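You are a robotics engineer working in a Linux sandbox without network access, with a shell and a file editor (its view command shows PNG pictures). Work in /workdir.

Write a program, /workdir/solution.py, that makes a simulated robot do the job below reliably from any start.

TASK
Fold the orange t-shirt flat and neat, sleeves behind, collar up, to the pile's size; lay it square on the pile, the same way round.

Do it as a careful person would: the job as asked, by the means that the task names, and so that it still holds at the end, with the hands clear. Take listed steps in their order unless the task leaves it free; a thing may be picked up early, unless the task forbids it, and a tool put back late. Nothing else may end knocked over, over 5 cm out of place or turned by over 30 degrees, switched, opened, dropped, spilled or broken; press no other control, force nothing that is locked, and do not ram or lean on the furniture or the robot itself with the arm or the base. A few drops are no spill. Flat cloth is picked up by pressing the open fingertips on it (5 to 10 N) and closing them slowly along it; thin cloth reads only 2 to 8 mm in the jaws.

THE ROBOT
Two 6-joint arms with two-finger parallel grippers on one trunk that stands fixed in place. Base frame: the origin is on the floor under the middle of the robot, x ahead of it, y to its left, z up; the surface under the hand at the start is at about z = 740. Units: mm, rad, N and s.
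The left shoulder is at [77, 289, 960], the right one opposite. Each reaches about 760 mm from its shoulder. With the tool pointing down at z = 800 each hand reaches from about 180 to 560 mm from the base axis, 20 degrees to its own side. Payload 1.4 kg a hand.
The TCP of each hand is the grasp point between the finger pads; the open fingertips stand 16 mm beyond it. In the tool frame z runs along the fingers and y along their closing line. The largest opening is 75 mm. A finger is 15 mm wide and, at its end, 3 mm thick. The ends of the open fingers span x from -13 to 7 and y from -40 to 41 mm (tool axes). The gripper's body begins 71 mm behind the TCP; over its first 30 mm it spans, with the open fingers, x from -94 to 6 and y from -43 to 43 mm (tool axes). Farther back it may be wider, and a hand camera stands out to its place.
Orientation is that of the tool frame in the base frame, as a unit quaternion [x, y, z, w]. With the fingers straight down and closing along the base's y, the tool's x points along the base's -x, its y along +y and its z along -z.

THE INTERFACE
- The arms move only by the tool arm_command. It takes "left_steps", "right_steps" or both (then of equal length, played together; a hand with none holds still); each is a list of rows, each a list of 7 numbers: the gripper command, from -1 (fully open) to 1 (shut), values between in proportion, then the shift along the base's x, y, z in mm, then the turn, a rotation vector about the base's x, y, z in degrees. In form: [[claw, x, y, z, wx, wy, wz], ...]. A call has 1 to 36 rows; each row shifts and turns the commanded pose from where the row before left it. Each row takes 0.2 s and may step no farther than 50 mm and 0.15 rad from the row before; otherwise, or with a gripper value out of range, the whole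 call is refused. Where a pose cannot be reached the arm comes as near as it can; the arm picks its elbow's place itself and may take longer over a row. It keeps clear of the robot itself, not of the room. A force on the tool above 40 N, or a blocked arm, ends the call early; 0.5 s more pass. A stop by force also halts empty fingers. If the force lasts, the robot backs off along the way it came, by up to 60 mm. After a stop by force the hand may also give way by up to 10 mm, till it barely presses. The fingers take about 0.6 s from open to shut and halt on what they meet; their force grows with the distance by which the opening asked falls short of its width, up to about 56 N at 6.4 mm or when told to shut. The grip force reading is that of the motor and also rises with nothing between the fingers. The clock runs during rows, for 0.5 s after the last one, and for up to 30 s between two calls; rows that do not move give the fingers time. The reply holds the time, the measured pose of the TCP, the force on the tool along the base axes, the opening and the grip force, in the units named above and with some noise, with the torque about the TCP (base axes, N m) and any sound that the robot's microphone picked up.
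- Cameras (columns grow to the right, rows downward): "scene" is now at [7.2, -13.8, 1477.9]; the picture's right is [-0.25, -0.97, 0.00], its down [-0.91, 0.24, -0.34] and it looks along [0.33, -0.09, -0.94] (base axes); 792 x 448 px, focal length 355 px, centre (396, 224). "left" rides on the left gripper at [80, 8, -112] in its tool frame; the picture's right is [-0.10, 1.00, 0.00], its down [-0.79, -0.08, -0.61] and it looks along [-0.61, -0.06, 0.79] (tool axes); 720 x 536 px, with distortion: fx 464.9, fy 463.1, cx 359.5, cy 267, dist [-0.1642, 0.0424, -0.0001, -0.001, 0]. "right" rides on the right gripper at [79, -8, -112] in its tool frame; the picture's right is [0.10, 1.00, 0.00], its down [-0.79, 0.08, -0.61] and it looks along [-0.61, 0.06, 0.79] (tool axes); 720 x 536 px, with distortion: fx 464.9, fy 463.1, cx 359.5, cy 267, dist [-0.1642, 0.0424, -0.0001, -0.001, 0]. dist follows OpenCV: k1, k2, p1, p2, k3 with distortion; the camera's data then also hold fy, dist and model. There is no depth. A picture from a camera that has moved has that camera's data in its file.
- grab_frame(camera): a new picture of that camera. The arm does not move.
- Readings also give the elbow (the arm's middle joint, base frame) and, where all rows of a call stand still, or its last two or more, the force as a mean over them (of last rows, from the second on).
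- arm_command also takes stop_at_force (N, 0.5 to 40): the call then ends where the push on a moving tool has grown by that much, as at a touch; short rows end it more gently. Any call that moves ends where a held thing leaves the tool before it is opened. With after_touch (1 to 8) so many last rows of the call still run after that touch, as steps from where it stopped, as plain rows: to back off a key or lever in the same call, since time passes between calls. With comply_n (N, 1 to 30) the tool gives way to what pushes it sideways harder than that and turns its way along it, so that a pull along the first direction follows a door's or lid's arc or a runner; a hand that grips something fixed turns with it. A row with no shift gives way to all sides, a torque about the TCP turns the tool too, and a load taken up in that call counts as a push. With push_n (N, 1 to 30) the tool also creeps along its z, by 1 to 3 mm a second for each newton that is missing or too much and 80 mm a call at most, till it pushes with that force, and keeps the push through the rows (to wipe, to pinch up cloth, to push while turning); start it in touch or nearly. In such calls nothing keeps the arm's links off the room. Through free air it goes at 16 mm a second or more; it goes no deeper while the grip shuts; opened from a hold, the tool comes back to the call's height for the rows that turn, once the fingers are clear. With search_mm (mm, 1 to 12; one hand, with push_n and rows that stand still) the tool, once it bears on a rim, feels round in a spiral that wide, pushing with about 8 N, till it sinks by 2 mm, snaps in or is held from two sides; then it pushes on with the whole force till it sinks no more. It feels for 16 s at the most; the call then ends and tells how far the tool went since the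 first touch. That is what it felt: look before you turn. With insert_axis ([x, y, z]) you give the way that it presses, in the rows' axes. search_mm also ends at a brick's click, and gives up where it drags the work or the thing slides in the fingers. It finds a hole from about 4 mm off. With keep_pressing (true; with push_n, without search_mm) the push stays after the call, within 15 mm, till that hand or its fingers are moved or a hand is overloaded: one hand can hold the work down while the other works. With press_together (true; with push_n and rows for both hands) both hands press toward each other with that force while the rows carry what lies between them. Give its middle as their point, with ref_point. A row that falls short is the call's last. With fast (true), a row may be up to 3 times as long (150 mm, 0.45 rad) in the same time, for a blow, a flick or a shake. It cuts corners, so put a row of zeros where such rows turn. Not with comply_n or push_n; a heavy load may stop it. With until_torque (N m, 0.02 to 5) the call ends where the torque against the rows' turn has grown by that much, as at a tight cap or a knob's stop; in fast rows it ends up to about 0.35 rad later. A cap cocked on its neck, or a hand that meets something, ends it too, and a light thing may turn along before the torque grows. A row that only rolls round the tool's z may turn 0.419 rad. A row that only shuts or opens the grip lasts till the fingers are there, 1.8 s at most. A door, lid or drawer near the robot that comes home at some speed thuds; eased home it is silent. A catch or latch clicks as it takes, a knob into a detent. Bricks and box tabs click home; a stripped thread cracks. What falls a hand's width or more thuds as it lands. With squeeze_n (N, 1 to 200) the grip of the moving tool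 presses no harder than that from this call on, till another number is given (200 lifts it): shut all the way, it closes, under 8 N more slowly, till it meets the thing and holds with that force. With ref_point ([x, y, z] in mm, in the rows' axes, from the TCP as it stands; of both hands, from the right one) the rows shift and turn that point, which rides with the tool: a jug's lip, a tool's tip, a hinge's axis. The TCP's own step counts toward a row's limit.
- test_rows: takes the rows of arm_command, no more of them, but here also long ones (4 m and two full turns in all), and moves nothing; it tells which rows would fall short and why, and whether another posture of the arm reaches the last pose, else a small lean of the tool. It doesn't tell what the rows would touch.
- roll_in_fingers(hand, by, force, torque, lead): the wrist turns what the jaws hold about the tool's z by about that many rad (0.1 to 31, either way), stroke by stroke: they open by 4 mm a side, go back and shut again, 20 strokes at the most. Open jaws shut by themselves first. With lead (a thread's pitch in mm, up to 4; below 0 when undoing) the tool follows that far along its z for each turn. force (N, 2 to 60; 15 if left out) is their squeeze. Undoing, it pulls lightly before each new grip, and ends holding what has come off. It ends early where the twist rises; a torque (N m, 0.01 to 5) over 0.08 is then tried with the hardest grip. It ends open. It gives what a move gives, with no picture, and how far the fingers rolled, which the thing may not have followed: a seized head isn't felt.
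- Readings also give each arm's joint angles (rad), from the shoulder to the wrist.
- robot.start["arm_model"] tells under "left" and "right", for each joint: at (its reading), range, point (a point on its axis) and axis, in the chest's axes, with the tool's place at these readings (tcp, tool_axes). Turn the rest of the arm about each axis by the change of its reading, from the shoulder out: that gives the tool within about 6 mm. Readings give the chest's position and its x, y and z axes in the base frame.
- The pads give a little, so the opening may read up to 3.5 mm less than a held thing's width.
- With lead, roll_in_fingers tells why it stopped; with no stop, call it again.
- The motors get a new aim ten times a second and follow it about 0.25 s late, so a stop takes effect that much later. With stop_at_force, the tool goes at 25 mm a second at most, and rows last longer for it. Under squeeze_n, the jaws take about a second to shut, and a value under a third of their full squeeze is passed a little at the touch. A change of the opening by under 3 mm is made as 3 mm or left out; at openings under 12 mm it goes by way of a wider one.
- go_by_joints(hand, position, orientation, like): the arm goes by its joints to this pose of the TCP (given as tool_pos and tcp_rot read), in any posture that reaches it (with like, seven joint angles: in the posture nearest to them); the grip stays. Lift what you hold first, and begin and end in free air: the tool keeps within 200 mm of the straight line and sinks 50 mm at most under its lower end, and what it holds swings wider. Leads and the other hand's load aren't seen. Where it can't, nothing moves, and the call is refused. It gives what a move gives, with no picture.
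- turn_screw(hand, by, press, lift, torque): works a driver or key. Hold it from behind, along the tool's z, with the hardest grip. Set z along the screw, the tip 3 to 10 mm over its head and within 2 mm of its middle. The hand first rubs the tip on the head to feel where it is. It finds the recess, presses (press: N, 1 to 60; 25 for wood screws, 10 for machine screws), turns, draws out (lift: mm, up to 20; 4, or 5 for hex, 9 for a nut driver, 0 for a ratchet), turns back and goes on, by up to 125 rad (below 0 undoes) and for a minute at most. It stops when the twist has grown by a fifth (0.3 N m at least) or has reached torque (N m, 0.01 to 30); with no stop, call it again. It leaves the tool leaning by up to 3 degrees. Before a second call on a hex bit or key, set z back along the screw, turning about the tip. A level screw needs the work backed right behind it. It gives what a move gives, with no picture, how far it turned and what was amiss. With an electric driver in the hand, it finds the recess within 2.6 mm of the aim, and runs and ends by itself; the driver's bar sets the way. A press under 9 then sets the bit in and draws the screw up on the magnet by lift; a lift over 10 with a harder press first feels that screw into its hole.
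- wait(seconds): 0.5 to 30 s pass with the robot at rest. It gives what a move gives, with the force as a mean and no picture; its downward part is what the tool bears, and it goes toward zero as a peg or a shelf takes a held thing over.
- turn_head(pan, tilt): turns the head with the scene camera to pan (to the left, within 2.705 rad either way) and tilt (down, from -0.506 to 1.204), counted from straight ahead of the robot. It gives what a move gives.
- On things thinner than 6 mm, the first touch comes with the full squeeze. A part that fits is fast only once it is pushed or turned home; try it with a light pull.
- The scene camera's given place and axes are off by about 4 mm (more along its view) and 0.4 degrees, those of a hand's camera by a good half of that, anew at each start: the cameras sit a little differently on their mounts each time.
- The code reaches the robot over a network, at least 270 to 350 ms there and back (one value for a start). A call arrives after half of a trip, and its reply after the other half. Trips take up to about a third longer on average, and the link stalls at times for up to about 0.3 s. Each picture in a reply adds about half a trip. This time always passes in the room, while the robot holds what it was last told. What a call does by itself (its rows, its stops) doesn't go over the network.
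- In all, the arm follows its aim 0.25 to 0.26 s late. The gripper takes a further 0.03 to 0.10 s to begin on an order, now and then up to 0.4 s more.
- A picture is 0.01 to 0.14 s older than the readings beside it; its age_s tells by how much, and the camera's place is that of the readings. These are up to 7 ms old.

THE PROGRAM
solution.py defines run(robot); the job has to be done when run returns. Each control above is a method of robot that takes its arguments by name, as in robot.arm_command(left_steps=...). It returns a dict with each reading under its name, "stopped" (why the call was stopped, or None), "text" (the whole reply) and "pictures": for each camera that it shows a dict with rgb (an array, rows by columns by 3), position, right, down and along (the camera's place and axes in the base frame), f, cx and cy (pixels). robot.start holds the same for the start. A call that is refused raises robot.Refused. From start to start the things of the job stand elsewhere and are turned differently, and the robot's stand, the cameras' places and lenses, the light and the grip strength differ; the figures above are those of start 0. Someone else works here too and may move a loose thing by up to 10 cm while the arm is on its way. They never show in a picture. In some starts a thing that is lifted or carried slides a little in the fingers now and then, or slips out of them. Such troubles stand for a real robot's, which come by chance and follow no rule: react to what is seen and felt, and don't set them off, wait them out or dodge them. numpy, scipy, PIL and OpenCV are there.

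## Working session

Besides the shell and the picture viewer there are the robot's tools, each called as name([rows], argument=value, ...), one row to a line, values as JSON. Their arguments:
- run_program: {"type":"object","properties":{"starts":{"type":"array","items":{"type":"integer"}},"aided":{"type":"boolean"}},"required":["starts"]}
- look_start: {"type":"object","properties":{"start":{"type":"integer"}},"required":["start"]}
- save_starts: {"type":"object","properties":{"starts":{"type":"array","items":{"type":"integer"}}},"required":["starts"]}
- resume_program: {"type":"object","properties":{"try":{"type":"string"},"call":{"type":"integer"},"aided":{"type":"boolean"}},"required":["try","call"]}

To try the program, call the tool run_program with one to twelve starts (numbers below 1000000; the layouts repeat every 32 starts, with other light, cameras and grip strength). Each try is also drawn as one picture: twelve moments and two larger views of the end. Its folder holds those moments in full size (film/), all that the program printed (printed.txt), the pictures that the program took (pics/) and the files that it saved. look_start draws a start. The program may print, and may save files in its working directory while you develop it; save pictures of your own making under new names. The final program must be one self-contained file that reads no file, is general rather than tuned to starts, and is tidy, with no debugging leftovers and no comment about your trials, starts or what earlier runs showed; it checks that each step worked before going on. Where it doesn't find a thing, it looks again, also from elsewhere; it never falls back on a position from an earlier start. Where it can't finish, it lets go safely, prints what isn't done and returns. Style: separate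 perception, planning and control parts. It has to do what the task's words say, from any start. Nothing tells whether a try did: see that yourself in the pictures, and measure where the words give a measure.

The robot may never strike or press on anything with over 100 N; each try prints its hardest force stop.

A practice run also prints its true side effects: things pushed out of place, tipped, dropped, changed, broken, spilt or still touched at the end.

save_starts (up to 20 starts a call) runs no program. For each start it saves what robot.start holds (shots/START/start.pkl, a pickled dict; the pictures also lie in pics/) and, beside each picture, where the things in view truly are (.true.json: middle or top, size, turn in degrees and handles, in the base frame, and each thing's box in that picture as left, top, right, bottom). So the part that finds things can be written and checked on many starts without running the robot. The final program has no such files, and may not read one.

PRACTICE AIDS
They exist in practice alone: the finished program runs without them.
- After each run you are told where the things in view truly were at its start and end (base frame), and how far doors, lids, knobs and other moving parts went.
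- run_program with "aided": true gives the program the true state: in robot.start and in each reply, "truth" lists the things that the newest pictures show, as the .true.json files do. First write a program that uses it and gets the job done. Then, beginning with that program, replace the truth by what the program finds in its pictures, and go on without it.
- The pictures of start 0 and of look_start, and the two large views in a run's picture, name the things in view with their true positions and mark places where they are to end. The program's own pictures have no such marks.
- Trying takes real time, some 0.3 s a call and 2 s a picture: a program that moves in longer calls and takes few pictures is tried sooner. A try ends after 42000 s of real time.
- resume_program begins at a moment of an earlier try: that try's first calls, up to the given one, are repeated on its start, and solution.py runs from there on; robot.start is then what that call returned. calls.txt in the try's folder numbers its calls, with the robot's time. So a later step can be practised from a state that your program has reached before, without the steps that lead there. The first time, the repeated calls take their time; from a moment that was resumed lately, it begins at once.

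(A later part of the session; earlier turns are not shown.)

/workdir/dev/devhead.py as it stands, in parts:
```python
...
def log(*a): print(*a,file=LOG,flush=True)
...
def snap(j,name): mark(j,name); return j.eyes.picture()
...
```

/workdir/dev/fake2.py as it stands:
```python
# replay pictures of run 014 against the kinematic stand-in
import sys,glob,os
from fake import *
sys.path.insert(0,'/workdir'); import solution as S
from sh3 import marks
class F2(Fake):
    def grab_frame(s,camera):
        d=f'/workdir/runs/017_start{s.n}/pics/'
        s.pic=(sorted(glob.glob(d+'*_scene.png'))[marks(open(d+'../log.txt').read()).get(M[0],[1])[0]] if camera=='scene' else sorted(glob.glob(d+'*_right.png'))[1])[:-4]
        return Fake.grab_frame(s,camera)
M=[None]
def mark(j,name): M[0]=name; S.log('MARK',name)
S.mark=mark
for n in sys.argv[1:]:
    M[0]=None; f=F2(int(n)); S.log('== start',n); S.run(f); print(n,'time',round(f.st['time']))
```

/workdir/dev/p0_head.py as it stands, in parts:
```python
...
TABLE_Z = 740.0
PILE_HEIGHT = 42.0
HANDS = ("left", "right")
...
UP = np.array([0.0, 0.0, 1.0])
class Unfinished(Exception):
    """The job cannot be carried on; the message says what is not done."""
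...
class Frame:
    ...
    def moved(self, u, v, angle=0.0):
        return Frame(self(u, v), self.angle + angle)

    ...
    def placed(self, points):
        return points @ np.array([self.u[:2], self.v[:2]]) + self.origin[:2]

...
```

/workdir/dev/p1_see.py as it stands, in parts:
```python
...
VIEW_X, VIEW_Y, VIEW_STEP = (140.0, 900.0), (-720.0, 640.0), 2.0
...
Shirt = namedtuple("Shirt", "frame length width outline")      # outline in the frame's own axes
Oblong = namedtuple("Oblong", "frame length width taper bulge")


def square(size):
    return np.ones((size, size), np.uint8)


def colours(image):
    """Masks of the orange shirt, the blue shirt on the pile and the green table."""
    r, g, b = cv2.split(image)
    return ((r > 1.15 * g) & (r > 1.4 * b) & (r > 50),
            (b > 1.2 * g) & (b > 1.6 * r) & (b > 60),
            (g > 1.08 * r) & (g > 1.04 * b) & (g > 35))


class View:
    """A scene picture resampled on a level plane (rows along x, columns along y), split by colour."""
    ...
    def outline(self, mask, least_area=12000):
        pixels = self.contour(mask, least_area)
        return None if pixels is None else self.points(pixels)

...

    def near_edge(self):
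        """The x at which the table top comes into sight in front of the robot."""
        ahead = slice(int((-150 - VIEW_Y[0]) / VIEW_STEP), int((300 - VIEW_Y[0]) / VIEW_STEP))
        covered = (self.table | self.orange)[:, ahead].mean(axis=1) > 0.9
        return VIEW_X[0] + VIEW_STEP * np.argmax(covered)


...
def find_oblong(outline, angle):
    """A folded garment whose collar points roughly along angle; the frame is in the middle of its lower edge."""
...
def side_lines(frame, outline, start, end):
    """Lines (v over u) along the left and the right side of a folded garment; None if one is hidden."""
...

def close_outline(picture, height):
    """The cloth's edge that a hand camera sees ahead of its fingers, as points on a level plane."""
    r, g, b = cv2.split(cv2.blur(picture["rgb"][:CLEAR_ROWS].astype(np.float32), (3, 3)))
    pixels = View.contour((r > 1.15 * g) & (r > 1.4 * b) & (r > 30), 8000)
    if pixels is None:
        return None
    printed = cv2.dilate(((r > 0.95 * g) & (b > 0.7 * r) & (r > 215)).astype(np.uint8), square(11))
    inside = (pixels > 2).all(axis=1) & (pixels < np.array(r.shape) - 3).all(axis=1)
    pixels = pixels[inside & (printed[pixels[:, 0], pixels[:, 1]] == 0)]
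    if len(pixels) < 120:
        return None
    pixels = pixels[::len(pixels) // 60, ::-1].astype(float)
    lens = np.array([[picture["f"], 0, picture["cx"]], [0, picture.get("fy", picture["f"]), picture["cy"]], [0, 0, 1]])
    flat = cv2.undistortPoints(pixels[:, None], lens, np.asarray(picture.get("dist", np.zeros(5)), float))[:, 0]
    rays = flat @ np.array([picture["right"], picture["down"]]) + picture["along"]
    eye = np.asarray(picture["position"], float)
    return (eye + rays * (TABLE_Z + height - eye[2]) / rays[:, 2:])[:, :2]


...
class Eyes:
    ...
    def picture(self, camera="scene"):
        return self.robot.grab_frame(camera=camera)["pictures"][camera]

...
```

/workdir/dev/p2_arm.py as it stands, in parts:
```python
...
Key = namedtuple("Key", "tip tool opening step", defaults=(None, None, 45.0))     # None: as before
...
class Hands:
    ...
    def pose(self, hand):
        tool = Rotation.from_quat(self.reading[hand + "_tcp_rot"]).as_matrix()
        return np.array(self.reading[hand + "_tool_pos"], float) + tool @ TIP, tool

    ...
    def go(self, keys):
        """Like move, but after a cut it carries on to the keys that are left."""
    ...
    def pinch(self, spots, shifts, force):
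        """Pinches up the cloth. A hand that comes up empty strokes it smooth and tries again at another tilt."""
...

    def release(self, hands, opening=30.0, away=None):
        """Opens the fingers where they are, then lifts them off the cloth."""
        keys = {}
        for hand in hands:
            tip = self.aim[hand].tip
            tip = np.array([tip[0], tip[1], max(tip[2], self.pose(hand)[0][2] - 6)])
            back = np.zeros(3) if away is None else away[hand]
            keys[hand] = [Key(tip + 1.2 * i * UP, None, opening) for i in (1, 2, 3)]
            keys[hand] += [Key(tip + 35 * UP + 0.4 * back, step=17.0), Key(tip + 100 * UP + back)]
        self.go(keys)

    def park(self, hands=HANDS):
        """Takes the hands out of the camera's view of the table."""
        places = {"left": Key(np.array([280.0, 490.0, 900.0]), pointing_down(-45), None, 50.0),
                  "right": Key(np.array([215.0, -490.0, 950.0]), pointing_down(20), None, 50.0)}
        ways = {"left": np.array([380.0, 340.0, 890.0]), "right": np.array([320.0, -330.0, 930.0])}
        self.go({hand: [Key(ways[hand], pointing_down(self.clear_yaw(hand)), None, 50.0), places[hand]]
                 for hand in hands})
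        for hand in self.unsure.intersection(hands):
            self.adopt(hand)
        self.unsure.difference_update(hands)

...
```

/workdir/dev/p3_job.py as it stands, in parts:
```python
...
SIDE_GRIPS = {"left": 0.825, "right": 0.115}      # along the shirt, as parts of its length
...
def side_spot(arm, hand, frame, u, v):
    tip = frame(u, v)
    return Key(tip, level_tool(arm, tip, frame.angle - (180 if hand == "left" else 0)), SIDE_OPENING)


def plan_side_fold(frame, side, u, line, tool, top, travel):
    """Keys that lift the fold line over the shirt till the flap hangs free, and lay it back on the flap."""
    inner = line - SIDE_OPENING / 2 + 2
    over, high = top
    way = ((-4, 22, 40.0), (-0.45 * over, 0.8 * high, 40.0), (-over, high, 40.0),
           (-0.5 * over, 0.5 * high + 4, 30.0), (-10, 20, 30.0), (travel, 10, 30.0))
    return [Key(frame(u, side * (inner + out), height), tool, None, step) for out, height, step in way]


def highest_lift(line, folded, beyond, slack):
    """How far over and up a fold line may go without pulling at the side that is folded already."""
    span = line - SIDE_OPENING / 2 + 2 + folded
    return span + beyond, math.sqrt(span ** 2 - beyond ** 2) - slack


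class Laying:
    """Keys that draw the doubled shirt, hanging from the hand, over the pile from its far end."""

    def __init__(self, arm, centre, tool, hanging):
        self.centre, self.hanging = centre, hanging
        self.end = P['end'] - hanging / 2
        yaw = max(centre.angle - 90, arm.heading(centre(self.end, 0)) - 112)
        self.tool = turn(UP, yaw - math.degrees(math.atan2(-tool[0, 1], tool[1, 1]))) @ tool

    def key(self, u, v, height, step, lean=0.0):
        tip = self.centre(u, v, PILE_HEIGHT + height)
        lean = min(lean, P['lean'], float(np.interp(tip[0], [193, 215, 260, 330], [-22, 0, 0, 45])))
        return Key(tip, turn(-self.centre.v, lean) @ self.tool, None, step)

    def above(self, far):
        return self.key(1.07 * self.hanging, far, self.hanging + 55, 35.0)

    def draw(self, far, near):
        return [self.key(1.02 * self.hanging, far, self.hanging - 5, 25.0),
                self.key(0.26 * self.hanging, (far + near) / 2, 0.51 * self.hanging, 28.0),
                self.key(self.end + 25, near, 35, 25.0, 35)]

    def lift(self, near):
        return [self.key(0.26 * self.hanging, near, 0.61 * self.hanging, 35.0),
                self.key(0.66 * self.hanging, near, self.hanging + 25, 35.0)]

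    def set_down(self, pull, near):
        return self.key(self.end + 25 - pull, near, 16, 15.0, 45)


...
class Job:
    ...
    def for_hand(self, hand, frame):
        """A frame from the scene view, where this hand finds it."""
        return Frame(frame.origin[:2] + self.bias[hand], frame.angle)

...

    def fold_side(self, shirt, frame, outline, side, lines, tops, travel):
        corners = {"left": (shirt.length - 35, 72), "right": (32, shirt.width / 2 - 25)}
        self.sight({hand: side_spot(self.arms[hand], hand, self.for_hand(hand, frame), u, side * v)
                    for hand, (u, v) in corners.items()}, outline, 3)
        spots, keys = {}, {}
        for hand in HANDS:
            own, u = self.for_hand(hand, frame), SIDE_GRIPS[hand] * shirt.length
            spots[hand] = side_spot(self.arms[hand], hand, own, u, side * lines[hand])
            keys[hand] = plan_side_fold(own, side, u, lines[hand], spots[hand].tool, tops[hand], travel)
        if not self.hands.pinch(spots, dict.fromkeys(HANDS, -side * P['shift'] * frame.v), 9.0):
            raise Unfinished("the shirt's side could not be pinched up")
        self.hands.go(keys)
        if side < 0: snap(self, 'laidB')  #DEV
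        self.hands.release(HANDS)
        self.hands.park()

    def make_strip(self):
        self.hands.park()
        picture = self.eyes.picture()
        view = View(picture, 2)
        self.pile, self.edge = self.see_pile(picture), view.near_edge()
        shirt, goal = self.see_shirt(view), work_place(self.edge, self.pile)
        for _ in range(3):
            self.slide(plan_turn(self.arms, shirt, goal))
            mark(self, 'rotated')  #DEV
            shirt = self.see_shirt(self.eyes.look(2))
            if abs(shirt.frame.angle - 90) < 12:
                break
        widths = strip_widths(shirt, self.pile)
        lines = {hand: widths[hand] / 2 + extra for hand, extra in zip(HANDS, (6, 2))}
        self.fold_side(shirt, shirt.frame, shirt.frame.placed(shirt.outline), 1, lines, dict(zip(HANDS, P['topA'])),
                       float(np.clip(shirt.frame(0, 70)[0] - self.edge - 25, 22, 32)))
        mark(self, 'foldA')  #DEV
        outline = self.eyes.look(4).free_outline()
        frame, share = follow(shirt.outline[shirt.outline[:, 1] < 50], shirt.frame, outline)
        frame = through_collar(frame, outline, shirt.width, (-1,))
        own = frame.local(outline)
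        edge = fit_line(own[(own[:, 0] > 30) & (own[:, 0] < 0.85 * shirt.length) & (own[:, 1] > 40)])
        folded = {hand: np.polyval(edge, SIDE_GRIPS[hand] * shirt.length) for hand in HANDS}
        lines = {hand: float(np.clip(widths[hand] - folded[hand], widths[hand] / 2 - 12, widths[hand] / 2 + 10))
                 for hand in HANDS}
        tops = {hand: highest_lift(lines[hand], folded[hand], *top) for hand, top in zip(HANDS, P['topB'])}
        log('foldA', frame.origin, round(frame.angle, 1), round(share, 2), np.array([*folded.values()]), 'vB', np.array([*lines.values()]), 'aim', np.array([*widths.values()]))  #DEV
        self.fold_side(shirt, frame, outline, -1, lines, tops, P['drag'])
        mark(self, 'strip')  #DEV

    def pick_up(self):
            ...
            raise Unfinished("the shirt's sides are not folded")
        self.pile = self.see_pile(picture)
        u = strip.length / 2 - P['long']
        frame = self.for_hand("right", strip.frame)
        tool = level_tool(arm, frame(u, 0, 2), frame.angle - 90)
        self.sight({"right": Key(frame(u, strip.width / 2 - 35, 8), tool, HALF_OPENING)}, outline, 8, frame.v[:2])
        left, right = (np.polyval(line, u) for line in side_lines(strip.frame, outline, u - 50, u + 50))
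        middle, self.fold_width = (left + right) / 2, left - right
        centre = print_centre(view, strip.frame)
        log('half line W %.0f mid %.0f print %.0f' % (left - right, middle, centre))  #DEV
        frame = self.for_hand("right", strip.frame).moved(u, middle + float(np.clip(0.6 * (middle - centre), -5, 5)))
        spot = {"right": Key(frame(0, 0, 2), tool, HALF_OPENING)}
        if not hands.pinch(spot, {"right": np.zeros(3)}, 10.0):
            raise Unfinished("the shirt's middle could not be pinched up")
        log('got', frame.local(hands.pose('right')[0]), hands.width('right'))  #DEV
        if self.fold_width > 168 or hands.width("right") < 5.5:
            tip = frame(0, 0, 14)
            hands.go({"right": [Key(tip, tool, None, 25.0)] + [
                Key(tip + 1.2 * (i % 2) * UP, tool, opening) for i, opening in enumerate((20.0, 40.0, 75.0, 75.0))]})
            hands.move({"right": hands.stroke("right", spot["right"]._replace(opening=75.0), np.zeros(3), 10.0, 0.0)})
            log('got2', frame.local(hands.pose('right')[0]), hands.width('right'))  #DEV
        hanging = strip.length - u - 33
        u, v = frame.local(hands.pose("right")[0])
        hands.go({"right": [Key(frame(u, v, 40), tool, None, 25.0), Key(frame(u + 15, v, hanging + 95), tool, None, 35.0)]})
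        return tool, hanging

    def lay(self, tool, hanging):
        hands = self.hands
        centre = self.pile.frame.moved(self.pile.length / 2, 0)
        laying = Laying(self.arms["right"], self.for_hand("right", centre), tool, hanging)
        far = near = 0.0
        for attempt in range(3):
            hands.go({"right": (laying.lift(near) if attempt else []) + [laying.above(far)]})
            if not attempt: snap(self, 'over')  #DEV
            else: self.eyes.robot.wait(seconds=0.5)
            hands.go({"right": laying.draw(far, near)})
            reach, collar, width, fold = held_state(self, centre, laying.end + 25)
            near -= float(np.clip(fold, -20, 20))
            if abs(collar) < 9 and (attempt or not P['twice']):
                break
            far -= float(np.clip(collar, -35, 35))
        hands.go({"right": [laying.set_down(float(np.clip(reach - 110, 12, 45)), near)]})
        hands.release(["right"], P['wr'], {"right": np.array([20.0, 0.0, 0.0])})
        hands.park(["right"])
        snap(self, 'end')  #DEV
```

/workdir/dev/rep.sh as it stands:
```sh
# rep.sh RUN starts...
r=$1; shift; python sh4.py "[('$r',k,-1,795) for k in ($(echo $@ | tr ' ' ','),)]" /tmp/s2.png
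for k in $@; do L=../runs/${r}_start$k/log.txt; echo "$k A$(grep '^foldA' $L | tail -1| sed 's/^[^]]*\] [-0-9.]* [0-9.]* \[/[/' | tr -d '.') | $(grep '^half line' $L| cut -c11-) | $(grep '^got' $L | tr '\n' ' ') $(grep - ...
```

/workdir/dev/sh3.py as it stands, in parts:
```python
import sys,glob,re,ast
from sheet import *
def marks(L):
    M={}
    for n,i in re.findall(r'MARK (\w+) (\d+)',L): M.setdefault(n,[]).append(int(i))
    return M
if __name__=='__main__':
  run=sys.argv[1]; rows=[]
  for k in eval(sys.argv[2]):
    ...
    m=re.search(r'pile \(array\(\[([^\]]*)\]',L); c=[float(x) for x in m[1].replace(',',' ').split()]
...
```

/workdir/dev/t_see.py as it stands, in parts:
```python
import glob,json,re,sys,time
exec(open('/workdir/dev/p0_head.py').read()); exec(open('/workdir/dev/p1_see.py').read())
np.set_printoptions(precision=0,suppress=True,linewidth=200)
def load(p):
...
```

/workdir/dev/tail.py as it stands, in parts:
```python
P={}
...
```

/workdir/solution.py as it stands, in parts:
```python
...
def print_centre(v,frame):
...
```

View /tmp/s2.png

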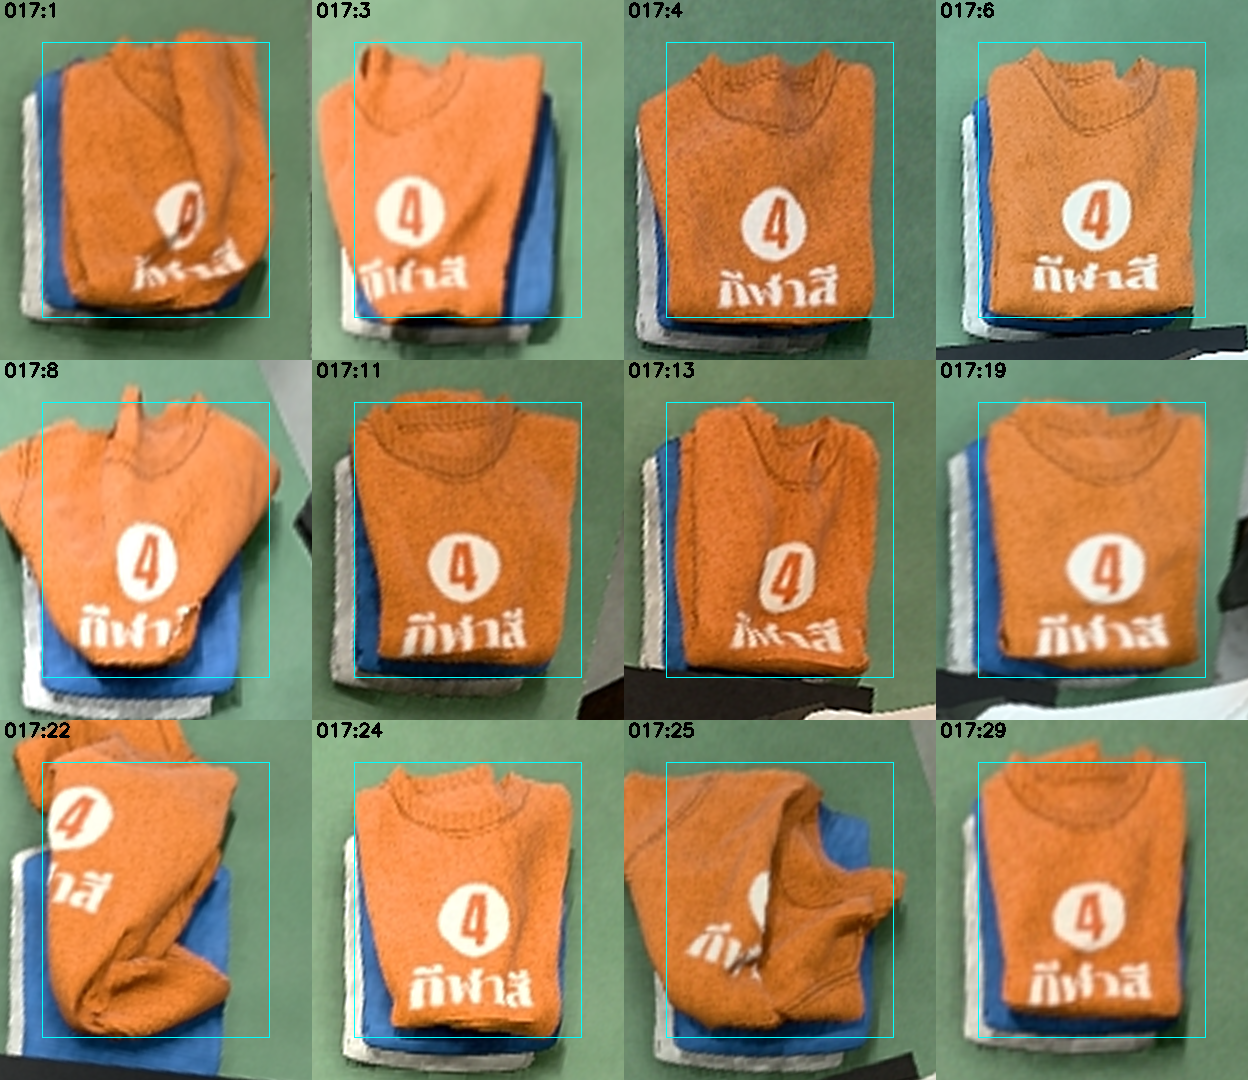

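```bash
cd /workdir/dev; cp p3_job.py p3_job_e13.py; cp p2_arm.py p2_arm_e13.py; cp p1_see.py p1_see_e13.py
python - <<'E'
import re
s=open('p1_see.py').read()
s=s.replace('''Oblong = namedtuple("Oblong", "frame length width taper bulge")
''','''Oblong = namedtuple("Oblong", "frame length width taper bulge")
Draped = namedtuple("Draped", "reach collar fold")      # u of the collar, v of the middle at the collar and the fold
''')
s=s.replace('''    def near_edge(self):''','''    def patch(self, frame, u, v):
        """The picture on a grid of the frame: rows at the given u, columns at the given v."""
        points = frame.placed(np.stack(np.meshgrid(u, v, indexing="ij"), axis=-1))
        pixels = ((points - [VIEW_X[0], VIEW_Y[0]]) / VIEW_STEP + 0.5).astype(np.float32)
        return cv2.remap(self.image, pixels[..., 1], pixels[..., 0], cv2.INTER_LINEAR)

    def near_edge(self):''')
s=s.replace('''def close_outline(''','''def last_edge(cloth, clear):
    """For each row, the index of its last cloth pixel; NaN where something in front hides what lies beyond it."""
    last = cloth.shape[1] - 1 - np.argmax(cloth[:, ::-1], axis=1)
    beyond = np.minimum(last + 4, cloth.shape[1] - 1)
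    return np.where(cloth.any(axis=1) & clear[np.arange(len(last)), beyond], last, np.nan)


def find_draped(view, centre, grip, widths):
    """Where the shirt lies on the pile while the hand, at u = grip, still holds its fold. None if it is not seen."""
    u, v = np.arange(-150.0, 230.0, 2.0), np.arange(-170.0, 171.0, 2.0)
    image = view.patch(centre, u, v)
    orange, blue, table = colours(image)
    cloth = cv2.morphologyEx(orange.astype(np.uint8), cv2.MORPH_OPEN, square(3)) > 0
    left = v[0] + 2 * last_edge(cloth, blue | table | (image.min(axis=2) > 110))
    right = v[-1] - 2 * last_edge(cloth[:, ::-1], (blue | table)[:, ::-1])
    ends = u[0] + 2 * last_edge(cloth.T, (blue | table).T)
    if np.isfinite(ends).sum() < 15:
        return None
    reach = np.nanpercentile(ends, 85)

    def middle(start, end, width):
        band = (u > start) & (u < end)
        both = band & (left - right > 0.75 * width)
        if both.sum() >= 6:
            return np.median(left[both] + right[both]) / 2
        return np.nanmedian(left[band]) - width / 2 if np.isfinite(left[band]).sum() >= 4 else None

    collar, fold = middle(reach - 95, reach - 35, widths[0]), middle(grip + 5, grip + 60, widths[1])
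    log('edges', [(round(np.nanmedian(left[b])) if np.isfinite(left[b]).any() else None, round(np.nanmedian(right[b])) if np.isfinite(right[b]).any() else None) for b in ((u>reach-95)&(u<reach-35),(u>grip+5)&(u<grip+60))])  #DEV
    return None if collar is None or fold is None else Draped(reach, collar, fold)


def print_middle(view, strip):
    """The v of the middle of the print on the chest, which marks the shirt's centre line."""
    v = np.arange(-64.0, 65.0, 2.0)
    image = view.patch(strip.frame, np.arange(0.6, 0.76, 0.004) * strip.length, v)
    white = np.nonzero((image[..., 2] > 0.7 * image[..., 0]) & ~colours(image)[2])[1]
    return float(np.mean(np.percentile(v[white], [3, 97]))) if len(white) > 100 else 0.0


def close_outline(''')
open('p1_see.py','w').write(s)

s=open('p2_arm.py').read()
a=s.index('    def release('); b=s.index('    def park(')
s=s[:a]+'''    def release(self, sweeps, opening=30.0):
        """Opens the fingers and lifts them off; each hand sweeps its tuck of cloth flat on the way."""
        keys = {}
        for hand, sweep in sweeps.items():
            tip = self.aim[hand].tip
            tip = np.array([tip[0], tip[1], max(tip[2], self.pose(hand)[0][2] - 6)])
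            keys[hand] = [Key(tip + part * sweep + height * UP, None, opening)
                          for part, height in ((0.1, 1.5), (0.4, 3), (0.7, 5), (0.9, 12), (1, 25), (1, 50), (1, 98))]
        self.go(keys)

'''+s[b:]
open('p2_arm.py','w').write(s)

s=open('p3_job.py').read()
a=s.index('def plan_side_fold('); b=s.index('class Laying')
s=s[:a]+'''def plan_side_fold(grips, inward, ways):
    """Keys that lift the pinched line over the shirt till the flap hangs free, and lay it back on the flap.

    A way lists how far inward and how high a hand goes. Where the two ways part, the hands draw nearer.
    """
    along = (grips["left"] - grips["right"]) * [1, 1, 0]
    apart = np.linalg.norm(along)
    keys = {hand: [] for hand in HANDS}
    for i, points in enumerate(zip(*(ways[hand] for hand in HANDS))):
        slack = 0.8 * math.dist(*points) ** 2 / apart
        for hand, (over, height), give in zip(HANDS, points, (0.0, slack)):
            tip = np.append(grips[hand][:2], TABLE_Z + height) + over * inward + give * along / apart
            keys[hand].append(Key(tip, step=40.0 if i < 3 else 30.0))
    return keys


'''+s[b:]
s=s.replace('def fold_side(self, shirt, frame, outline, side, lines, tops, travel):','def fold_side(self, shirt, frame, outline, side, lines, ways):')
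a=s.index('        spots, keys = {}, {}'); b=s.index('    def make_strip')
s=s[:a]+'''        spots = {hand: side_spot(self.arms[hand], hand, self.for_hand(hand, frame), SIDE_GRIPS[hand] * shirt.length,
                                 side * lines[hand]) for hand in HANDS}
        inward = -side * frame.v
        if not self.hands.pinch(spots, dict.fromkeys(HANDS, P['shift'] * inward), 9.0):
            raise Unfinished("the shirt's side could not be pinched up")
        grips = {hand: self.hands.pose(hand)[0] for hand in HANDS}
        log('grips', [round((grips[h] - spots[h].tip) @ inward) for h in HANDS])  #DEV
        keys = plan_side_fold(grips, inward, ways)
        for hand in HANDS:
            keys[hand][0] = keys[hand][0]._replace(tool=spots[hand].tool)
        if side < 0:  #DEV
            self.hands.go({h: k[:3] for h, k in keys.items()}); snap(self, 'topB'); self.eyes.picture('left'); keys = {h: k[3:] for h, k in keys.items()}  #DEV
        self.hands.go(keys)
        self.hands.release(dict.fromkeys(HANDS, -P['sweep'] * inward))
        self.hands.park()

'''+s[b:]
s=s.replace('''lines, dict(zip(HANDS, P['topA'])),
                       float(np.clip(shirt.frame(0, 70)[0] - self.edge - 25, 22, 32)))''','''lines, dict(zip(HANDS, P['wayA'])))''')
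s=s.replace('''        tops = {hand: highest_lift(lines[hand], folded[hand], *top) for hand, top in zip(HANDS, P['topB'])}
''','')
s=s.replace("lines, tops, P['drag'])","lines, dict(zip(HANDS, P['wayB'])))")
s=s.replace("widths[hand] / 2 - 12, widths[hand] / 2 + 10","widths[hand] / 2 - 8, widths[hand] / 2 + 8")
s=s.replace("centre = print_centre(view, strip.frame)","centre = print_middle(view, strip)\n        self.chest_width = np.subtract(*(np.polyval(line, 0.85 * strip.length) for line in side_lines(strip.frame, outline, 0.75 * strip.length, 0.92 * strip.length)))")
s=s.replace("log('half line W %.0f mid %.0f print %.0f' % (left - right, middle, centre))","log('half line W %.0f chest %.0f mid %.0f print %.0f' % (left - right, self.chest_width, middle, centre))")
a=s.index('        if self.fold_width > 168'); b=s.index('        hanging = strip.length')
s=s[:a]+s[b:]
a=s.index("            reach, collar, width, fold = held_state"); b=s.index('        hands.park(["right"])')
s=s[:a]+'''            draped = find_draped(View(snap(self, 'lay'), PILE_HEIGHT + 14), centre, laying.end + 25, (self.chest_width, self.fold_width))
            log('held', draped and np.round(draped))  #DEV
            reach, collar, fold = draped or (130.0, 0.0, 0.0)
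            near -= float(np.clip(fold, -20, 20))
            if abs(collar) < 9 and (attempt or not P['twice']):
                break
            far -= float(np.clip(collar, -35, 35))
        hands.go({"right": [laying.set_down(float(np.clip(reach - 110, 12, 45)), near)]})
        hands.release({"right": -P['rs'] * centre.u}, P['wr'])
'''+s[b:]
s=s.replace("near, 16, 15.0, 45)","near, P['rh'], 15.0, 45)")
open('p3_job.py','w').write(s)
E
cat > e14.py <<'E'
WA=(((4,22),(92,120),(205,150),(102,79),(14,20),(-22,10)),((4,22),(85,108),(190,135),(95,71),(14,20),(-22,10)))
def WB(mid=75,H=163,end=-6,over=172):
    return (((2,22),(mid,130),(over,H),(148,152),(12,20),(end,10)),((2,22),(.8*mid,95),(over-37,H-48),(95,100),(12,20),(end,10)))
D=dict(chest=0,lap=9,end=2,lean=0,shift=20,wayA=WA,wayB=WB(),sweep=24,long=9,twice=False,wr=36.,rs=26,rh=18)
VAR={15:{},18:{},20:{},9:{},21:dict(wayB=WB(45),rh=24),23:dict(wayB=WB(45),rh=24),26:dict(wayB=WB(45,175),rh=24),14:dict(wayB=WB(45,175),rh=24),
 27:dict(wayB=WB(105),sweep=12,rs=36),28:dict(wayB=WB(105),sweep=12,rs=36),30:dict(wayB=WB(105,175),sweep=12,rs=36),31:dict(wayB=WB(105,175),sweep=12,rs=36)}
E
cat p0_head.py p1_see.py p2_arm.py p3_job.py devhead.py e14.py tail.py > ../solution.py
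sed -i "s/for n in sys.argv\[1:\]:/for n in sys.argv[1:]:/" fake2.py; python fake2.py 29 6 3 19; grep -E '^(held|half|edges|grips|!!!|UNF)' log.txt
cat > t_held.py <<'E'
import sys,re,glob,ast
exec(open('t_see.py').read().split("if __name__")[0])
from sh3 import marks
from sh4 import pile_truth
for run,k in [('018',k) for k in (22,25,32,34,37,39,41,42,44,46,48,49)]:
    d=f'/workdir/runs/{run}_start{k}'; L=open(d+'/log.txt').read(); M=marks(L); Pp=sorted(glob.glob(d+'/pics/*_scene.png'))
    v=View(load(Pp[0]),34); pile=find_oblong(v.outline(v.blue),0); c=pile.frame.moved(pile.length/2,0)
    W=float(re.search(r'half line W (\d+)',L)[1])
    v=View(load(Pp[M['strip'][-1]]),8); st=find_oblong(v.outline(v.orange),90)
    print(k,round(print_middle(v,st)),[np.round(find_draped(View(load(Pp[i]),56),c,-70,(168,W)) or 0) for i in M['lay']])
E
python t_held.py
```

```text
29 time 86
6 time 101
3 time 106
19 time 106
grips [20, 20]
grips [20, 20]
half line W 147 chest 159 mid 1 print 2
edges [(92, -78), (72, -70)]
held [131.   7.  -1.]
grips [20, 20]
grips [20, 20]
half line W 159 chest 175 mid 1 print 3
edges [(106, -58), (102, None)]
held [116.  24.  22.]
edges [(106, -58), (102, None)]
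held [116.  24.  22.]
edges [(106, -58), (102, None)]
held [116.  24.  22.]
grips [20, 20]
grips [20, 20]
half line W 167 chest 183 mid 1 print 0
edges [(117, -56), (76, None)]
held [146.  30.  -7.]
edges [(117, -56), (76, None)]
held [146.  30.  -7.]
edges [(117, -56), (76, None)]
held [146.  30.  -7.]
grips [20, 20]
grips [20, 20]
half line W 147 chest 163 mid 1 print 3
edges [(102, -72), (90, None)]
held [132.  14.  16.]
edges [(102, -72), (90, None)]
held [132.  14.  16.]
edges [(102, -72), (90, None)]
held [132.  14.  16.]Traceback (most recent call last):
  File "/workdir/dev/t_held.py", line 10, in <module>
    print(k,round(print_middle(v,st)),[np.round(find_draped(View(load(Pp[i]),56),c,-70,(168,W)) or 0) for i in M['lay']])
                                                ~~~~~~~~~~~^^^^^^^^^^^^^^^^^^^^^^^^^^^^^^^^^^^^
  File "<string>", line 223, in find_draped
NameError: name 'log' is not defined
```

```bash
cd /workdir/dev; sed -i 's/^from sh3 import marks/from sh3 import marks\nlog=lambda *a:print("   ",*a)/' t_held.py; python t_held.py
```

```text
    edges [(78, -88), (52, None)]
22 -12 [array([132.,  -5., -19.])]
    edges [(74, -90), (58, None)]
25 -13 [array([116.,  -7., -20.])]
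    edges [(125, -74), (80, -84)]
    edges [(117, -84), (66, -92)]
32 -8 [array([134.,  20.,   8.]), array([133.,  15.,  -6.])]
    edges [(82, -86), (54, None)]
34 -6 [array([129.,  -2., -18.])]
    edges [(98, -62), (86, None)]
37 -15 [array([140.,  17.,   8.])]
    edges [(58, -104), (64, None)]
39 -9 [array([130., -23., -10.])]
    edges [(96, None), (78, -100)]
    edges [(90, None), (82, -94)]
41 -7 [array([116.,  12.,  -7.]), array([112.,   6.,  -6.])]
    edges [(58, -92), (50, None)]
    edges [(76, -72), (68, None)]
42 -2 [array([121., -17., -22.]), array([118.,   2.,  -4.])]
    edges [(78, None), (84, -86)]
    edges [(80, None), (84, -84)]
44 -7 [array([132.,  -6.,  -2.]), array([132.,  -4.,  -1.])]
    edges [(130, None), (98, -78)]
    edges [(112, None), (86, -82)]
    edges [(108, None), (84, -83)]
46 -10 [array([117.,  46.,  10.]), array([116.,  28.,   2.]), array([118.,  24.,   1.])]
    edges [(88, -74), (82, None)]
48 -17 [array([140.,   7.,  -1.])]
    edges [(78, None), (78, -74)]
49 -4 [array([138.,  -6.,  -0.])]
```

```bash
cd /workdir/dev; python - <<'E'
s=open('p1_see.py').read()
s=s.replace('''    v = np.arange(-64.0, 65.0, 2.0)
    image = view.patch(strip.frame, np.arange(0.6, 0.76, 0.004) * strip.length, v)''','''    v = np.arange(6 - strip.width / 2, strip.width / 2 - 6, 2.0)
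    image = view.patch(strip.frame, np.arange(0.48, 0.76, 0.004) * strip.length, v)''')
open('p1_see.py','w').write(s)
E
sed -i "s/View(load(Pp\[0\]),34)/View(load(Pp[M['strip'][-1]]),34)/" t_held.py; python t_held.py | paste -sd' ' | sed 's/\(\]\)\]/]]\n/g; s/)\] /)] /g' | cut -c1-900; cat p0_head.py p1_see.py p2_arm.py p3_job.py devhead.py e14.py tail.py > ../solution.py; python fake2.py 29
```

```text
    edges [(76, -90), (50, None)] 22 -3 [array([130.,  -7., -21.])]     edges [(74, -90), (58, None)] 25 -9 [array([117.,  -7., -20.])]     edges [(117, -86), (76, -61)]     edges [(104, -96), (70, -70)] 32 -12 [array([124.,  16.,   4.]), array([124.,   4.,  -2.])]     edges [(88, -79), (62, None)] 34 -4 [array([126.,   5., -10.])]     edges [(74, -84), (76, None)] 37 -5 [array([144.,  -5.,  -2.])]     edges [(78, -84), (68, None)] 39 -7 [array([126.,  -3.,  -6.])]     edges [(98, None), (78, -100)]     edges [(90, None), (82, -94)] 41 -3 [array([109.,  14., -11.]), array([106.,   6.,  -5.])]     edges [(60, -91), (52, None)]     edges [(78, -70), (70, None)] 42 -1 [array([122., -16., -20.]), array([118.,   3.,  -2.])]     edges [(78, None), (82, -88)]     edges [(78, None), (84, -86)] 44 -2 [array([132.,  -6.,  -4.]), array([132.,  -6.,   2.])]     edges [(92, None), (88, -80)]     edge
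29 time 86
```

run_program(starts=[15,18,20,21,23,26,27,28,30,31,41,46], aided=true)

```text
start 15: the program ran to its end; ended at 96 s after 42 calls; force stops 0; side effects: none; picture: runs/019_start15/film.png
truly, at the start (base frame, mm): orange t-shirt middle [501.0, 125.0, 742.0], its own corners (two of the hem, then the upper outer ends) [[269.0, 290.0, 742.0], [271.0, -43.0, 742.0], [618.0, -127.0, 743.0], [614.0, 378.0, 743.0]], the middle of its top edge [704.0, 126.0, 742.0], 100% lying open; folded blue t-shirt middle [437.0, -388.0, 771.0], turned -96.0 degrees; folded white t-shirt middle [436.0, -390.0, 750.0], turned -98.0 degrees
truly, at the end (base frame, mm): orange t-shirt middle [432.0, -380.0, 797.0], its own corners (two of the hem, then the upper outer ends) [[518.0, -369.0, 791.0], [520.0, -410.0, 792.0], [485.0, -331.0, 797.0], [496.0, -385.0, 791.0]], the middle of its top edge [544.0, -398.0, 787.0], 26% lying open; folded blue t-shirt middle [437.0, -388.0, 771.0], turned -96.0 degrees; folded white t-shirt middle [436.0, -390.0, 750.0], turned -98.0 degrees

start 18: the program ran to its end; ended at 119 s after 51 calls; force stops 0; side effects: none; picture: runs/019_start18/film.png
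truly, at the start (base frame, mm): orange t-shirt middle [434.0, -56.0, 742.0], its own corners (two of the hem, then the upper outer ends) [[206.0, 114.0, 742.0], [200.0, -219.0, 742.0], [544.0, -311.0, 743.0], [553.0, 194.0, 743.0]], the middle of its top edge [637.0, -60.0, 742.0], 100% lying open; folded blue t-shirt middle [405.0, -476.0, 771.0], turned -113.0 degrees; folded white t-shirt middle [403.0, -467.0, 750.0], turned -115.0 degrees
truly, at the end (base frame, mm): orange t-shirt middle [406.0, -466.0, 798.0], its own corners (two of the hem, then the upper outer ends) [[508.0, -518.0, 784.0], [458.0, -496.0, 794.0], [468.0, -454.0, 806.0], [536.0, -427.0, 762.0]], the middle of its top edge [491.0, -520.0, 785.0], 27% lying open; folded blue t-shirt middle [405.0, -476.0, 771.0], turned -113.0 degrees; folded white t-shirt middle [403.0, -467.0, 750.0], turned -115.0 degrees

start 20: the program ran to its end; ended at 92 s after 43 calls; force stops 0; side effects: none; picture: runs/019_start20/film.png
truly, at the start (base frame, mm): orange t-shirt middle [441.0, 71.0, 742.0], its own corners (two of the hem, then the upper outer ends) [[221.0, 252.0, 742.0], [199.0, -80.0, 742.0], [539.0, -189.0, 743.0], [572.0, 315.0, 743.0]], the middle of its top edge [644.0, 57.0, 742.0], 100% lying open; folded blue t-shirt middle [411.0, -372.0, 771.0], turned -66.0 degrees; folded white t-shirt middle [408.0, -371.0, 750.0], turned -69.0 degrees
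truly, at the end (base frame, mm): orange t-shirt middle [395.0, -383.0, 796.0], its own corners (two of the hem, then the upper outer ends) [[478.0, -321.0, 796.0], [471.0, -335.0, 793.0], [401.0, -327.0, 799.0], [449.0, -375.0, 791.0]], the middle of its top edge [495.0, -344.0, 790.0], 25% lying open; folded blue t-shirt middle [411.0, -372.0, 771.0], turned -66.0 degrees; folded white t-shirt middle [408.0, -371.0, 750.0], turned -69.0 degrees
truly, parts that move: washing machine start button slides from 0 (shut) to 2 (open) mm: -0 at the start, -0 to -0 on the way, -0 at the end

start 21: the program ran to its end; ended at 93 s after 42 calls; force stops 0; side effects: none; picture: runs/019_start21/film.png
truly, at the start (base frame, mm): orange t-shirt middle [463.0, 86.0, 742.0], its own corners (two of the hem, then the upper outer ends) [[307.0, 324.0, 742.0], [187.0, 14.0, 742.0], [479.0, -191.0, 743.0], [661.0, 280.0, 743.0]], the middle of its top edge [652.0, 12.0, 742.0], 100% lying open; folded blue t-shirt middle [414.0, -378.0, 771.0], turned -103.0 degrees; folded white t-shirt middle [412.0, -376.0, 750.0], turned -106.0 degrees
truly, at the end (base frame, mm): orange t-shirt middle [409.0, -381.0, 797.0], its own corners (two of the hem, then the upper outer ends) [[512.0, -410.0, 790.0], [480.0, -421.0, 791.0], [484.0, -351.0, 801.0], [440.0, -439.0, 797.0]], the middle of its top edge [517.0, -408.0, 797.0], 25% lying open; folded blue t-shirt middle [414.0, -378.0, 771.0], turned -103.0 degrees; folded white t-shirt middle [412.0, -376.0, 750.0], turned -106.0 degrees
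truly, parts that move: washing machine start button slides from 0 (shut) to 2 (open) mm: -0 at the start, -0 to -0 on the way, -0 at the end

start 23: the program ran to its end; ended at 98 s after 42 calls; force stops 0; side effects: none; picture: runs/019_start23/film.png
truly, at the start (base frame, mm): orange t-shirt middle [565.0, 100.0, 742.0], its own corners (two of the hem, then the upper outer ends) [[336.0, 270.0, 742.0], [331.0, -63.0, 742.0], [676.0, -154.0, 743.0], [683.0, 351.0, 743.0]], the middle of its top edge [768.0, 97.0, 742.0], 100% lying open; folded blue t-shirt middle [519.0, -370.0, 771.0], turned -103.0 degrees; folded white t-shirt middle [517.0, -369.0, 750.0], turned -105.0 degrees
truly, at the end (base frame, mm): orange t-shirt middle [500.0, -371.0, 798.0], its own corners (two of the hem, then the upper outer ends) [[599.0, -383.0, 791.0], [597.0, -407.0, 788.0], [536.0, -348.0, 800.0], [537.0, -422.0, 805.0]], the middle of its top edge [600.0, -407.0, 789.0], 25% lying open; folded blue t-shirt middle [519.0, -370.0, 771.0], turned -103.0 degrees; folded white t-shirt middle [517.0, -369.0, 750.0], turned -105.0 degrees

start 26: the program ran to its end; ended at 92 s after 43 calls; force stops 0; side effects: none; picture: runs/019_start26/film.png
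truly, at the start (base frame, mm): orange t-shirt middle [463.0, 97.0, 742.0], its own corners (two of the hem, then the upper outer ends) [[217.0, 241.0, 742.0], [249.0, -90.0, 742.0], [602.0, -143.0, 743.0], [553.0, 360.0, 743.0]], the middle of its top edge [665.0, 117.0, 742.0], 100% lying open; folded blue t-shirt middle [390.0, -316.0, 771.0], turned -76.0 degrees; folded white t-shirt middle [389.0, -307.0, 750.0], turned -78.0 degrees
truly, at the end (base frame, mm): orange t-shirt middle [383.0, -317.0, 798.0], its own corners (two of the hem, then the upper outer ends) [[484.0, -276.0, 789.0], [485.0, -306.0, 795.0], [407.0, -254.0, 801.0], [450.0, -346.0, 800.0]], the middle of its top edge [486.0, -280.0, 809.0], 24% lying open; folded blue t-shirt middle [390.0, -316.0, 771.0], turned -76.0 degrees; folded white t-shirt middle [389.0, -307.0, 750.0], turned -78.0 degrees

start 27: the program ran to its end; ended at 93 s after 43 calls; force stops 0; side effects: none; picture: runs/019_start27/film.png
truly, at the start (base frame, mm): orange t-shirt middle [513.0, 77.0, 742.0], its own corners (two of the hem, then the upper outer ends) [[252.0, 191.0, 742.0], [321.0, -134.0, 742.0], [678.0, -146.0, 743.0], [572.0, 348.0, 743.0]], the middle of its top edge [711.0, 120.0, 742.0], 100% lying open; folded blue t-shirt middle [394.0, -336.0, 771.0], turned -94.0 degrees; folded white t-shirt middle [392.0, -336.0, 750.0], turned -96.0 degrees
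truly, at the end (base frame, mm): orange t-shirt middle [379.0, -337.0, 797.0], its own corners (two of the hem, then the upper outer ends) [[493.0, -315.0, 790.0], [468.0, -378.0, 795.0], [441.0, -276.0, 800.0], [428.0, -368.0, 800.0]], the middle of its top edge [491.0, -346.0, 790.0], 27% lying open; folded blue t-shirt middle [394.0, -336.0, 771.0], turned -94.0 degrees; folded white t-shirt middle [392.0, -336.0, 750.0], turned -96.0 degrees

start 28: the program ran to its end; ended at 91 s after 42 calls; force stops 0; side effects: none; picture: runs/019_start28/film.png
truly, at the start (base frame, mm): orange t-shirt middle [495.0, 124.0, 742.0], its own corners (two of the hem, then the upper outer ends) [[254.0, 277.0, 742.0], [274.0, -56.0, 742.0], [625.0, -121.0, 743.0], [595.0, 383.0, 743.0]], the middle of its top edge [698.0, 136.0, 742.0], 100% lying open; folded blue t-shirt middle [447.0, -328.0, 771.0], turned -81.0 degrees; folded white t-shirt middle [447.0, -319.0, 750.0], turned -84.0 degrees
truly, at the end (base frame, mm): orange t-shirt middle [443.0, -331.0, 797.0], its own corners (two of the hem, then the upper outer ends) [[538.0, -258.0, 792.0], [525.0, -340.0, 796.0], [502.0, -269.0, 798.0], [492.0, -309.0, 786.0]], the middle of its top edge [548.0, -326.0, 795.0], 26% lying open; folded blue t-shirt middle [447.0, -328.0, 771.0], turned -81.0 degrees; folded white t-shirt middle [447.0, -319.0, 750.0], turned -84.0 degrees

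start 30: the program ran to its end; ended at 105 s after 47 calls; force stops 0; side effects: none; picture: runs/019_start30/film.png
truly, at the start (base frame, mm): orange t-shirt middle [493.0, 33.0, 742.0], its own corners (two of the hem, then the upper outer ends) [[273.0, 214.0, 742.0], [252.0, -118.0, 742.0], [592.0, -226.0, 743.0], [624.0, 278.0, 743.0]], the middle of its top edge [696.0, 21.0, 742.0], 100% lying open; folded blue t-shirt middle [341.0, -361.0, 771.0], turned -94.0 degrees; folded white t-shirt middle [339.0, -362.0, 750.0], turned -97.0 degrees
truly, at the end (base frame, mm): orange t-shirt middle [327.0, -364.0, 797.0], its own corners (two of the hem, then the upper outer ends) [[426.0, -352.0, 794.0], [421.0, -370.0, 795.0], [374.0, -299.0, 805.0], [390.0, -391.0, 796.0]], the middle of its top edge [432.0, -390.0, 819.0], 24% lying open; folded blue t-shirt middle [341.0, -361.0, 771.0], turned -94.0 degrees; folded white t-shirt middle [339.0, -362.0, 750.0], turned -97.0 degrees

start 31: the program ran to its end; ended at 104 s after 47 calls; force stops 0; side effects: none; picture: runs/019_start31/film.png
truly, at the start (base frame, mm): orange t-shirt middle [480.0, 5.0, 742.0], its own corners (two of the hem, then the upper outer ends) [[262.0, 189.0, 742.0], [236.0, -143.0, 742.0], [575.0, -255.0, 743.0], [614.0, 248.0, 743.0]], the middle of its top edge [682.0, -10.0, 742.0], 100% lying open; folded blue t-shirt middle [403.0, -401.0, 771.0], turned -75.0 degrees; folded white t-shirt middle [401.0, -392.0, 750.0], turned -78.0 degrees
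truly, at the end (base frame, mm): orange t-shirt middle [397.0, -394.0, 798.0], its own corners (two of the hem, then the upper outer ends) [[501.0, -320.0, 793.0], [472.0, -383.0, 788.0], [446.0, -353.0, 812.0], [468.0, -387.0, 798.0]], the middle of its top edge [497.0, -363.0, 804.0], 26% lying open; folded blue t-shirt middle [402.0, -401.0, 771.0], turned -75.0 degrees; folded white t-shirt middle [401.0, -392.0, 750.0], turned -78.0 degrees

start 41: the program ran to its end; ended at 115 s after 51 calls; force stops 0; side effects: none; picture: runs/019_start41/film.png
truly, at the start (base frame, mm): orange t-shirt middle [452.0, 33.0, 742.0], its own corners (two of the hem, then the upper outer ends) [[216.0, 192.0, 742.0], [226.0, -141.0, 742.0], [575.0, -216.0, 743.0], [559.0, 289.0, 743.0]], the middle of its top edge [655.0, 39.0, 742.0], 100% lying open; folded blue t-shirt middle [343.0, -400.0, 771.0], turned -120.0 degrees; folded white t-shirt middle [342.0, -392.0, 750.0], turned -122.0 degrees
truly, at the end (base frame, mm): orange t-shirt middle [333.0, -389.0, 798.0], its own corners (two of the hem, then the upper outer ends) [[411.0, -416.0, 794.0], [383.0, -491.0, 790.0], [435.0, -429.0, 785.0], [345.0, -456.0, 791.0]], the middle of its top edge [438.0, -410.0, 831.0], 25% lying open; folded blue t-shirt middle [343.0, -400.0, 771.0], turned -120.0 degrees; folded white t-shirt middle [342.0, -392.0, 750.0], turned -122.0 degrees
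truly, parts that move: washing machine start button slides from 0 (shut) to 2 (open) mm: -0 at the start, -0 to -0 on the way, -0 at the end

start 46: the program ran to its end; ended at 101 s after 47 calls; force stops 0; side effects: none; picture: runs/019_start46/film.png
truly, at the start (base frame, mm): orange t-shirt middle [473.0, 27.0, 742.0], its own corners (two of the hem, then the upper outer ends) [[267.0, 225.0, 742.0], [220.0, -105.0, 742.0], [551.0, -239.0, 743.0], [622.0, 261.0, 743.0]], the middle of its top edge [674.0, -2.0, 742.0], 100% lying open; folded blue t-shirt middle [390.0, -400.0, 771.0], turned -115.0 degrees; folded white t-shirt middle [389.0, -391.0, 750.0], turned -118.0 degrees
truly, at the end (base frame, mm): orange t-shirt middle [383.0, -402.0, 797.0], its own corners (two of the hem, then the upper outer ends) [[437.0, -458.0, 787.0], [436.0, -506.0, 790.0], [453.0, -385.0, 802.0], [411.0, -480.0, 791.0]], the middle of its top edge [484.0, -456.0, 783.0], 27% lying open; folded blue t-shirt middle [390.0, -400.0, 771.0], turned -115.0 degrees; folded white t-shirt middle [389.0, -391.0, 750.0], turned -118.0 degrees
```

```bash
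cd /workdir/dev; S="15 18 20 41 21 23 26 46 27 28 30 31"; bash rep.sh 019 $S | sed 's/half//'; python an8.py 019 "[$(echo $S | tr ' ' ',')]"; for k in $S; do echo -n "$k: $(grep '^grips' ../runs/019_start$k/log.txt | cut -c7- | tr '\n' ' ') | "; done
```

```text
15 A[89 58] vB [84 80] aim [172 143] | W 164 chest 177 mid 0 print -0 | got [ 6. -2.] 8.3   823 |held [116.   8.  -5.];
18 A[93 66] vB [80 76] aim [173 143] | W 149 chest 170 mid -0 print -2 | got [15. -3.] 4.3   829 |held [140.  20.  39.];held [148.  14.   7.];held [144.  33.  -5.];
20 A[87 79] vB [82 64] aim [169 144] | W 160 chest 177 mid 1 print -5 | got [ 3. -1.] 7.6   816 |held [108.   1.   4.];
41 A[77 72] vB [92 66] aim [169 138] | W 166 chest 179 mid 1 print -4 | got [ 6. -1.] 7.8   836 |held [138.  20.  -2.];held [138.  10.  -3.];held [136.   0.   0.];
21 A[88 72] vB [84 68] aim [172 139] | W 150 chest 179 mid 1 print -7 | got [2. 1.] 7.7   824 |held [127.  -6. -25.];
23 A[98 66] vB [79 80] aim [174 147] | W 169 chest 170 mid 0 print -11 | got [ 6. -3.] 7.8   824 |held [132.   1. -26.];
26 A[83 70] vB [86 73] aim [170 143] | W 142 chest 166 mid -1 print -6 | got [ 17. -11.] 8.6   820 |held [124.   2.  -3.];
46 A[87 59] vB [87 80] aim [174 143] | W 164 chest 175 mid -0 print 4 | got [ 7. -2.] 7.2   821 |held [118.  15.  10.];held [124.   1.  -1.];
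27 A[89 72] vB [83 73] aim [172 146] | W 167 chest 186 mid 0 print -7 | got [ 8. -2.] 6.8   821 |held [130.  -1.  -4.];
28 A[82 80] vB [87 65] aim [169 145] | W 167 chest 176 mid -0 print -7 | got [ 8. -3.] 4.1   824 |held [128.  -2.  -4.];
30 A[89 71] vB [78 73] aim [167 144] | W 156 chest 170 mid 2 print -4 | got [11. -7.] 5.5   833 |held [126.  15.  12.];held [132.  -1.  -2.];
31 A[79 73] vB [91 70] aim [170 143] | W 166 chest 174 mid 1 print -6 | got [11. -2.] 6.6   828 |held [132.  15.   1.];held [132.   4.  -3.];
15 | A[56 78 88] hem[  -7 -159] slv[ -53 -247] n3 | A[48 52 58] B[116 113 118] hem[-21 -39] slv[-89  32] n-31
18 | A[66 82 91] hem[  -7 -145] slv[ -40 -240] n9 | A[64 57 64] B[ 89  92 105] hem[-0  9] slv[-78  31] n-16
20 | A[81 87 85] hem[   5 -157] slv[ -55 -244] n5 | A[75 67 60] B[ 81  93 118] hem[ 7 -4] slv[-87  21] n-27
41 | A[72 76 78] hem[   1 -167] slv[ -69 -254] n-2 | A[63 63 61] B[101 104 119] hem[ -4 -18] slv[-86 -18] n-7
21 | A[75 81 88] hem[   4 -167] slv[ -60 -251] n-2 | A[53 55 64] B[ 91  97 116] hem[-20  -6] slv[-92  15] n-25
23 | A[72 85 98] hem[  28 -146] slv[ -21 -226] n20 | A[62 63 66] B[116 107 104] hem[ 24 -19] slv[-49  22] n6
26 | A[74 78 85] hem[   3 -163] slv[ -63 -254] n-1 | A[42 32 44] B[112 108 122] hem[-26 -25] slv[-110   16] n-35
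46 | A[62 72 88] hem[ -34 -166] slv[ -63 -255] n-2 | A[51 49 51] B[113 116 126] hem[-31 -62] slv[-101   14] n-24
27 | A[72 83 92] hem[  20 -156] slv[ -38 -241] n12 | A[66 62 68] B[111 106 117] hem[ 21 -38] slv[-66  51] n-14
28 | A[83 81 83] hem[  35 -170] slv[ -58 -255] n-1 | A[79 63 57] B[100 105 121] hem[ 39 -43] slv[-94  30] n-25
30 | A[72 82 90] hem[  -4 -171] slv[ -50 -257] n-4 | A[47 57 65] B[110 100 105] hem[-27 -42] slv[-82  18] n-31
31 | A[74 76 80] hem[  -2 -168] slv[ -66 -255] n-1 | A[63 67 62] B[102 102 116] hem[ -7 -18] slv[-76 -17] n-6
15: [13, 17] [-5, -4]  | 18: [11, 17] [3, -3]  | 20: [14, 18] [-3, 1]  | 41: [15, 17] [-7, -4]  | 21: [13, 14] [-7, 3]  | 23: [12, 16] [0, 0]  | 26: [12, 17] [-5, 0]  | 46: [12, 17] [-6, -5]  | 27: [13, 16] [-4, -5]  | 28: [14, 19] [-6, -1]  | 30: [15, 18] [2, 0]  | 31: [15, 16] [-9, -4]  | 
```

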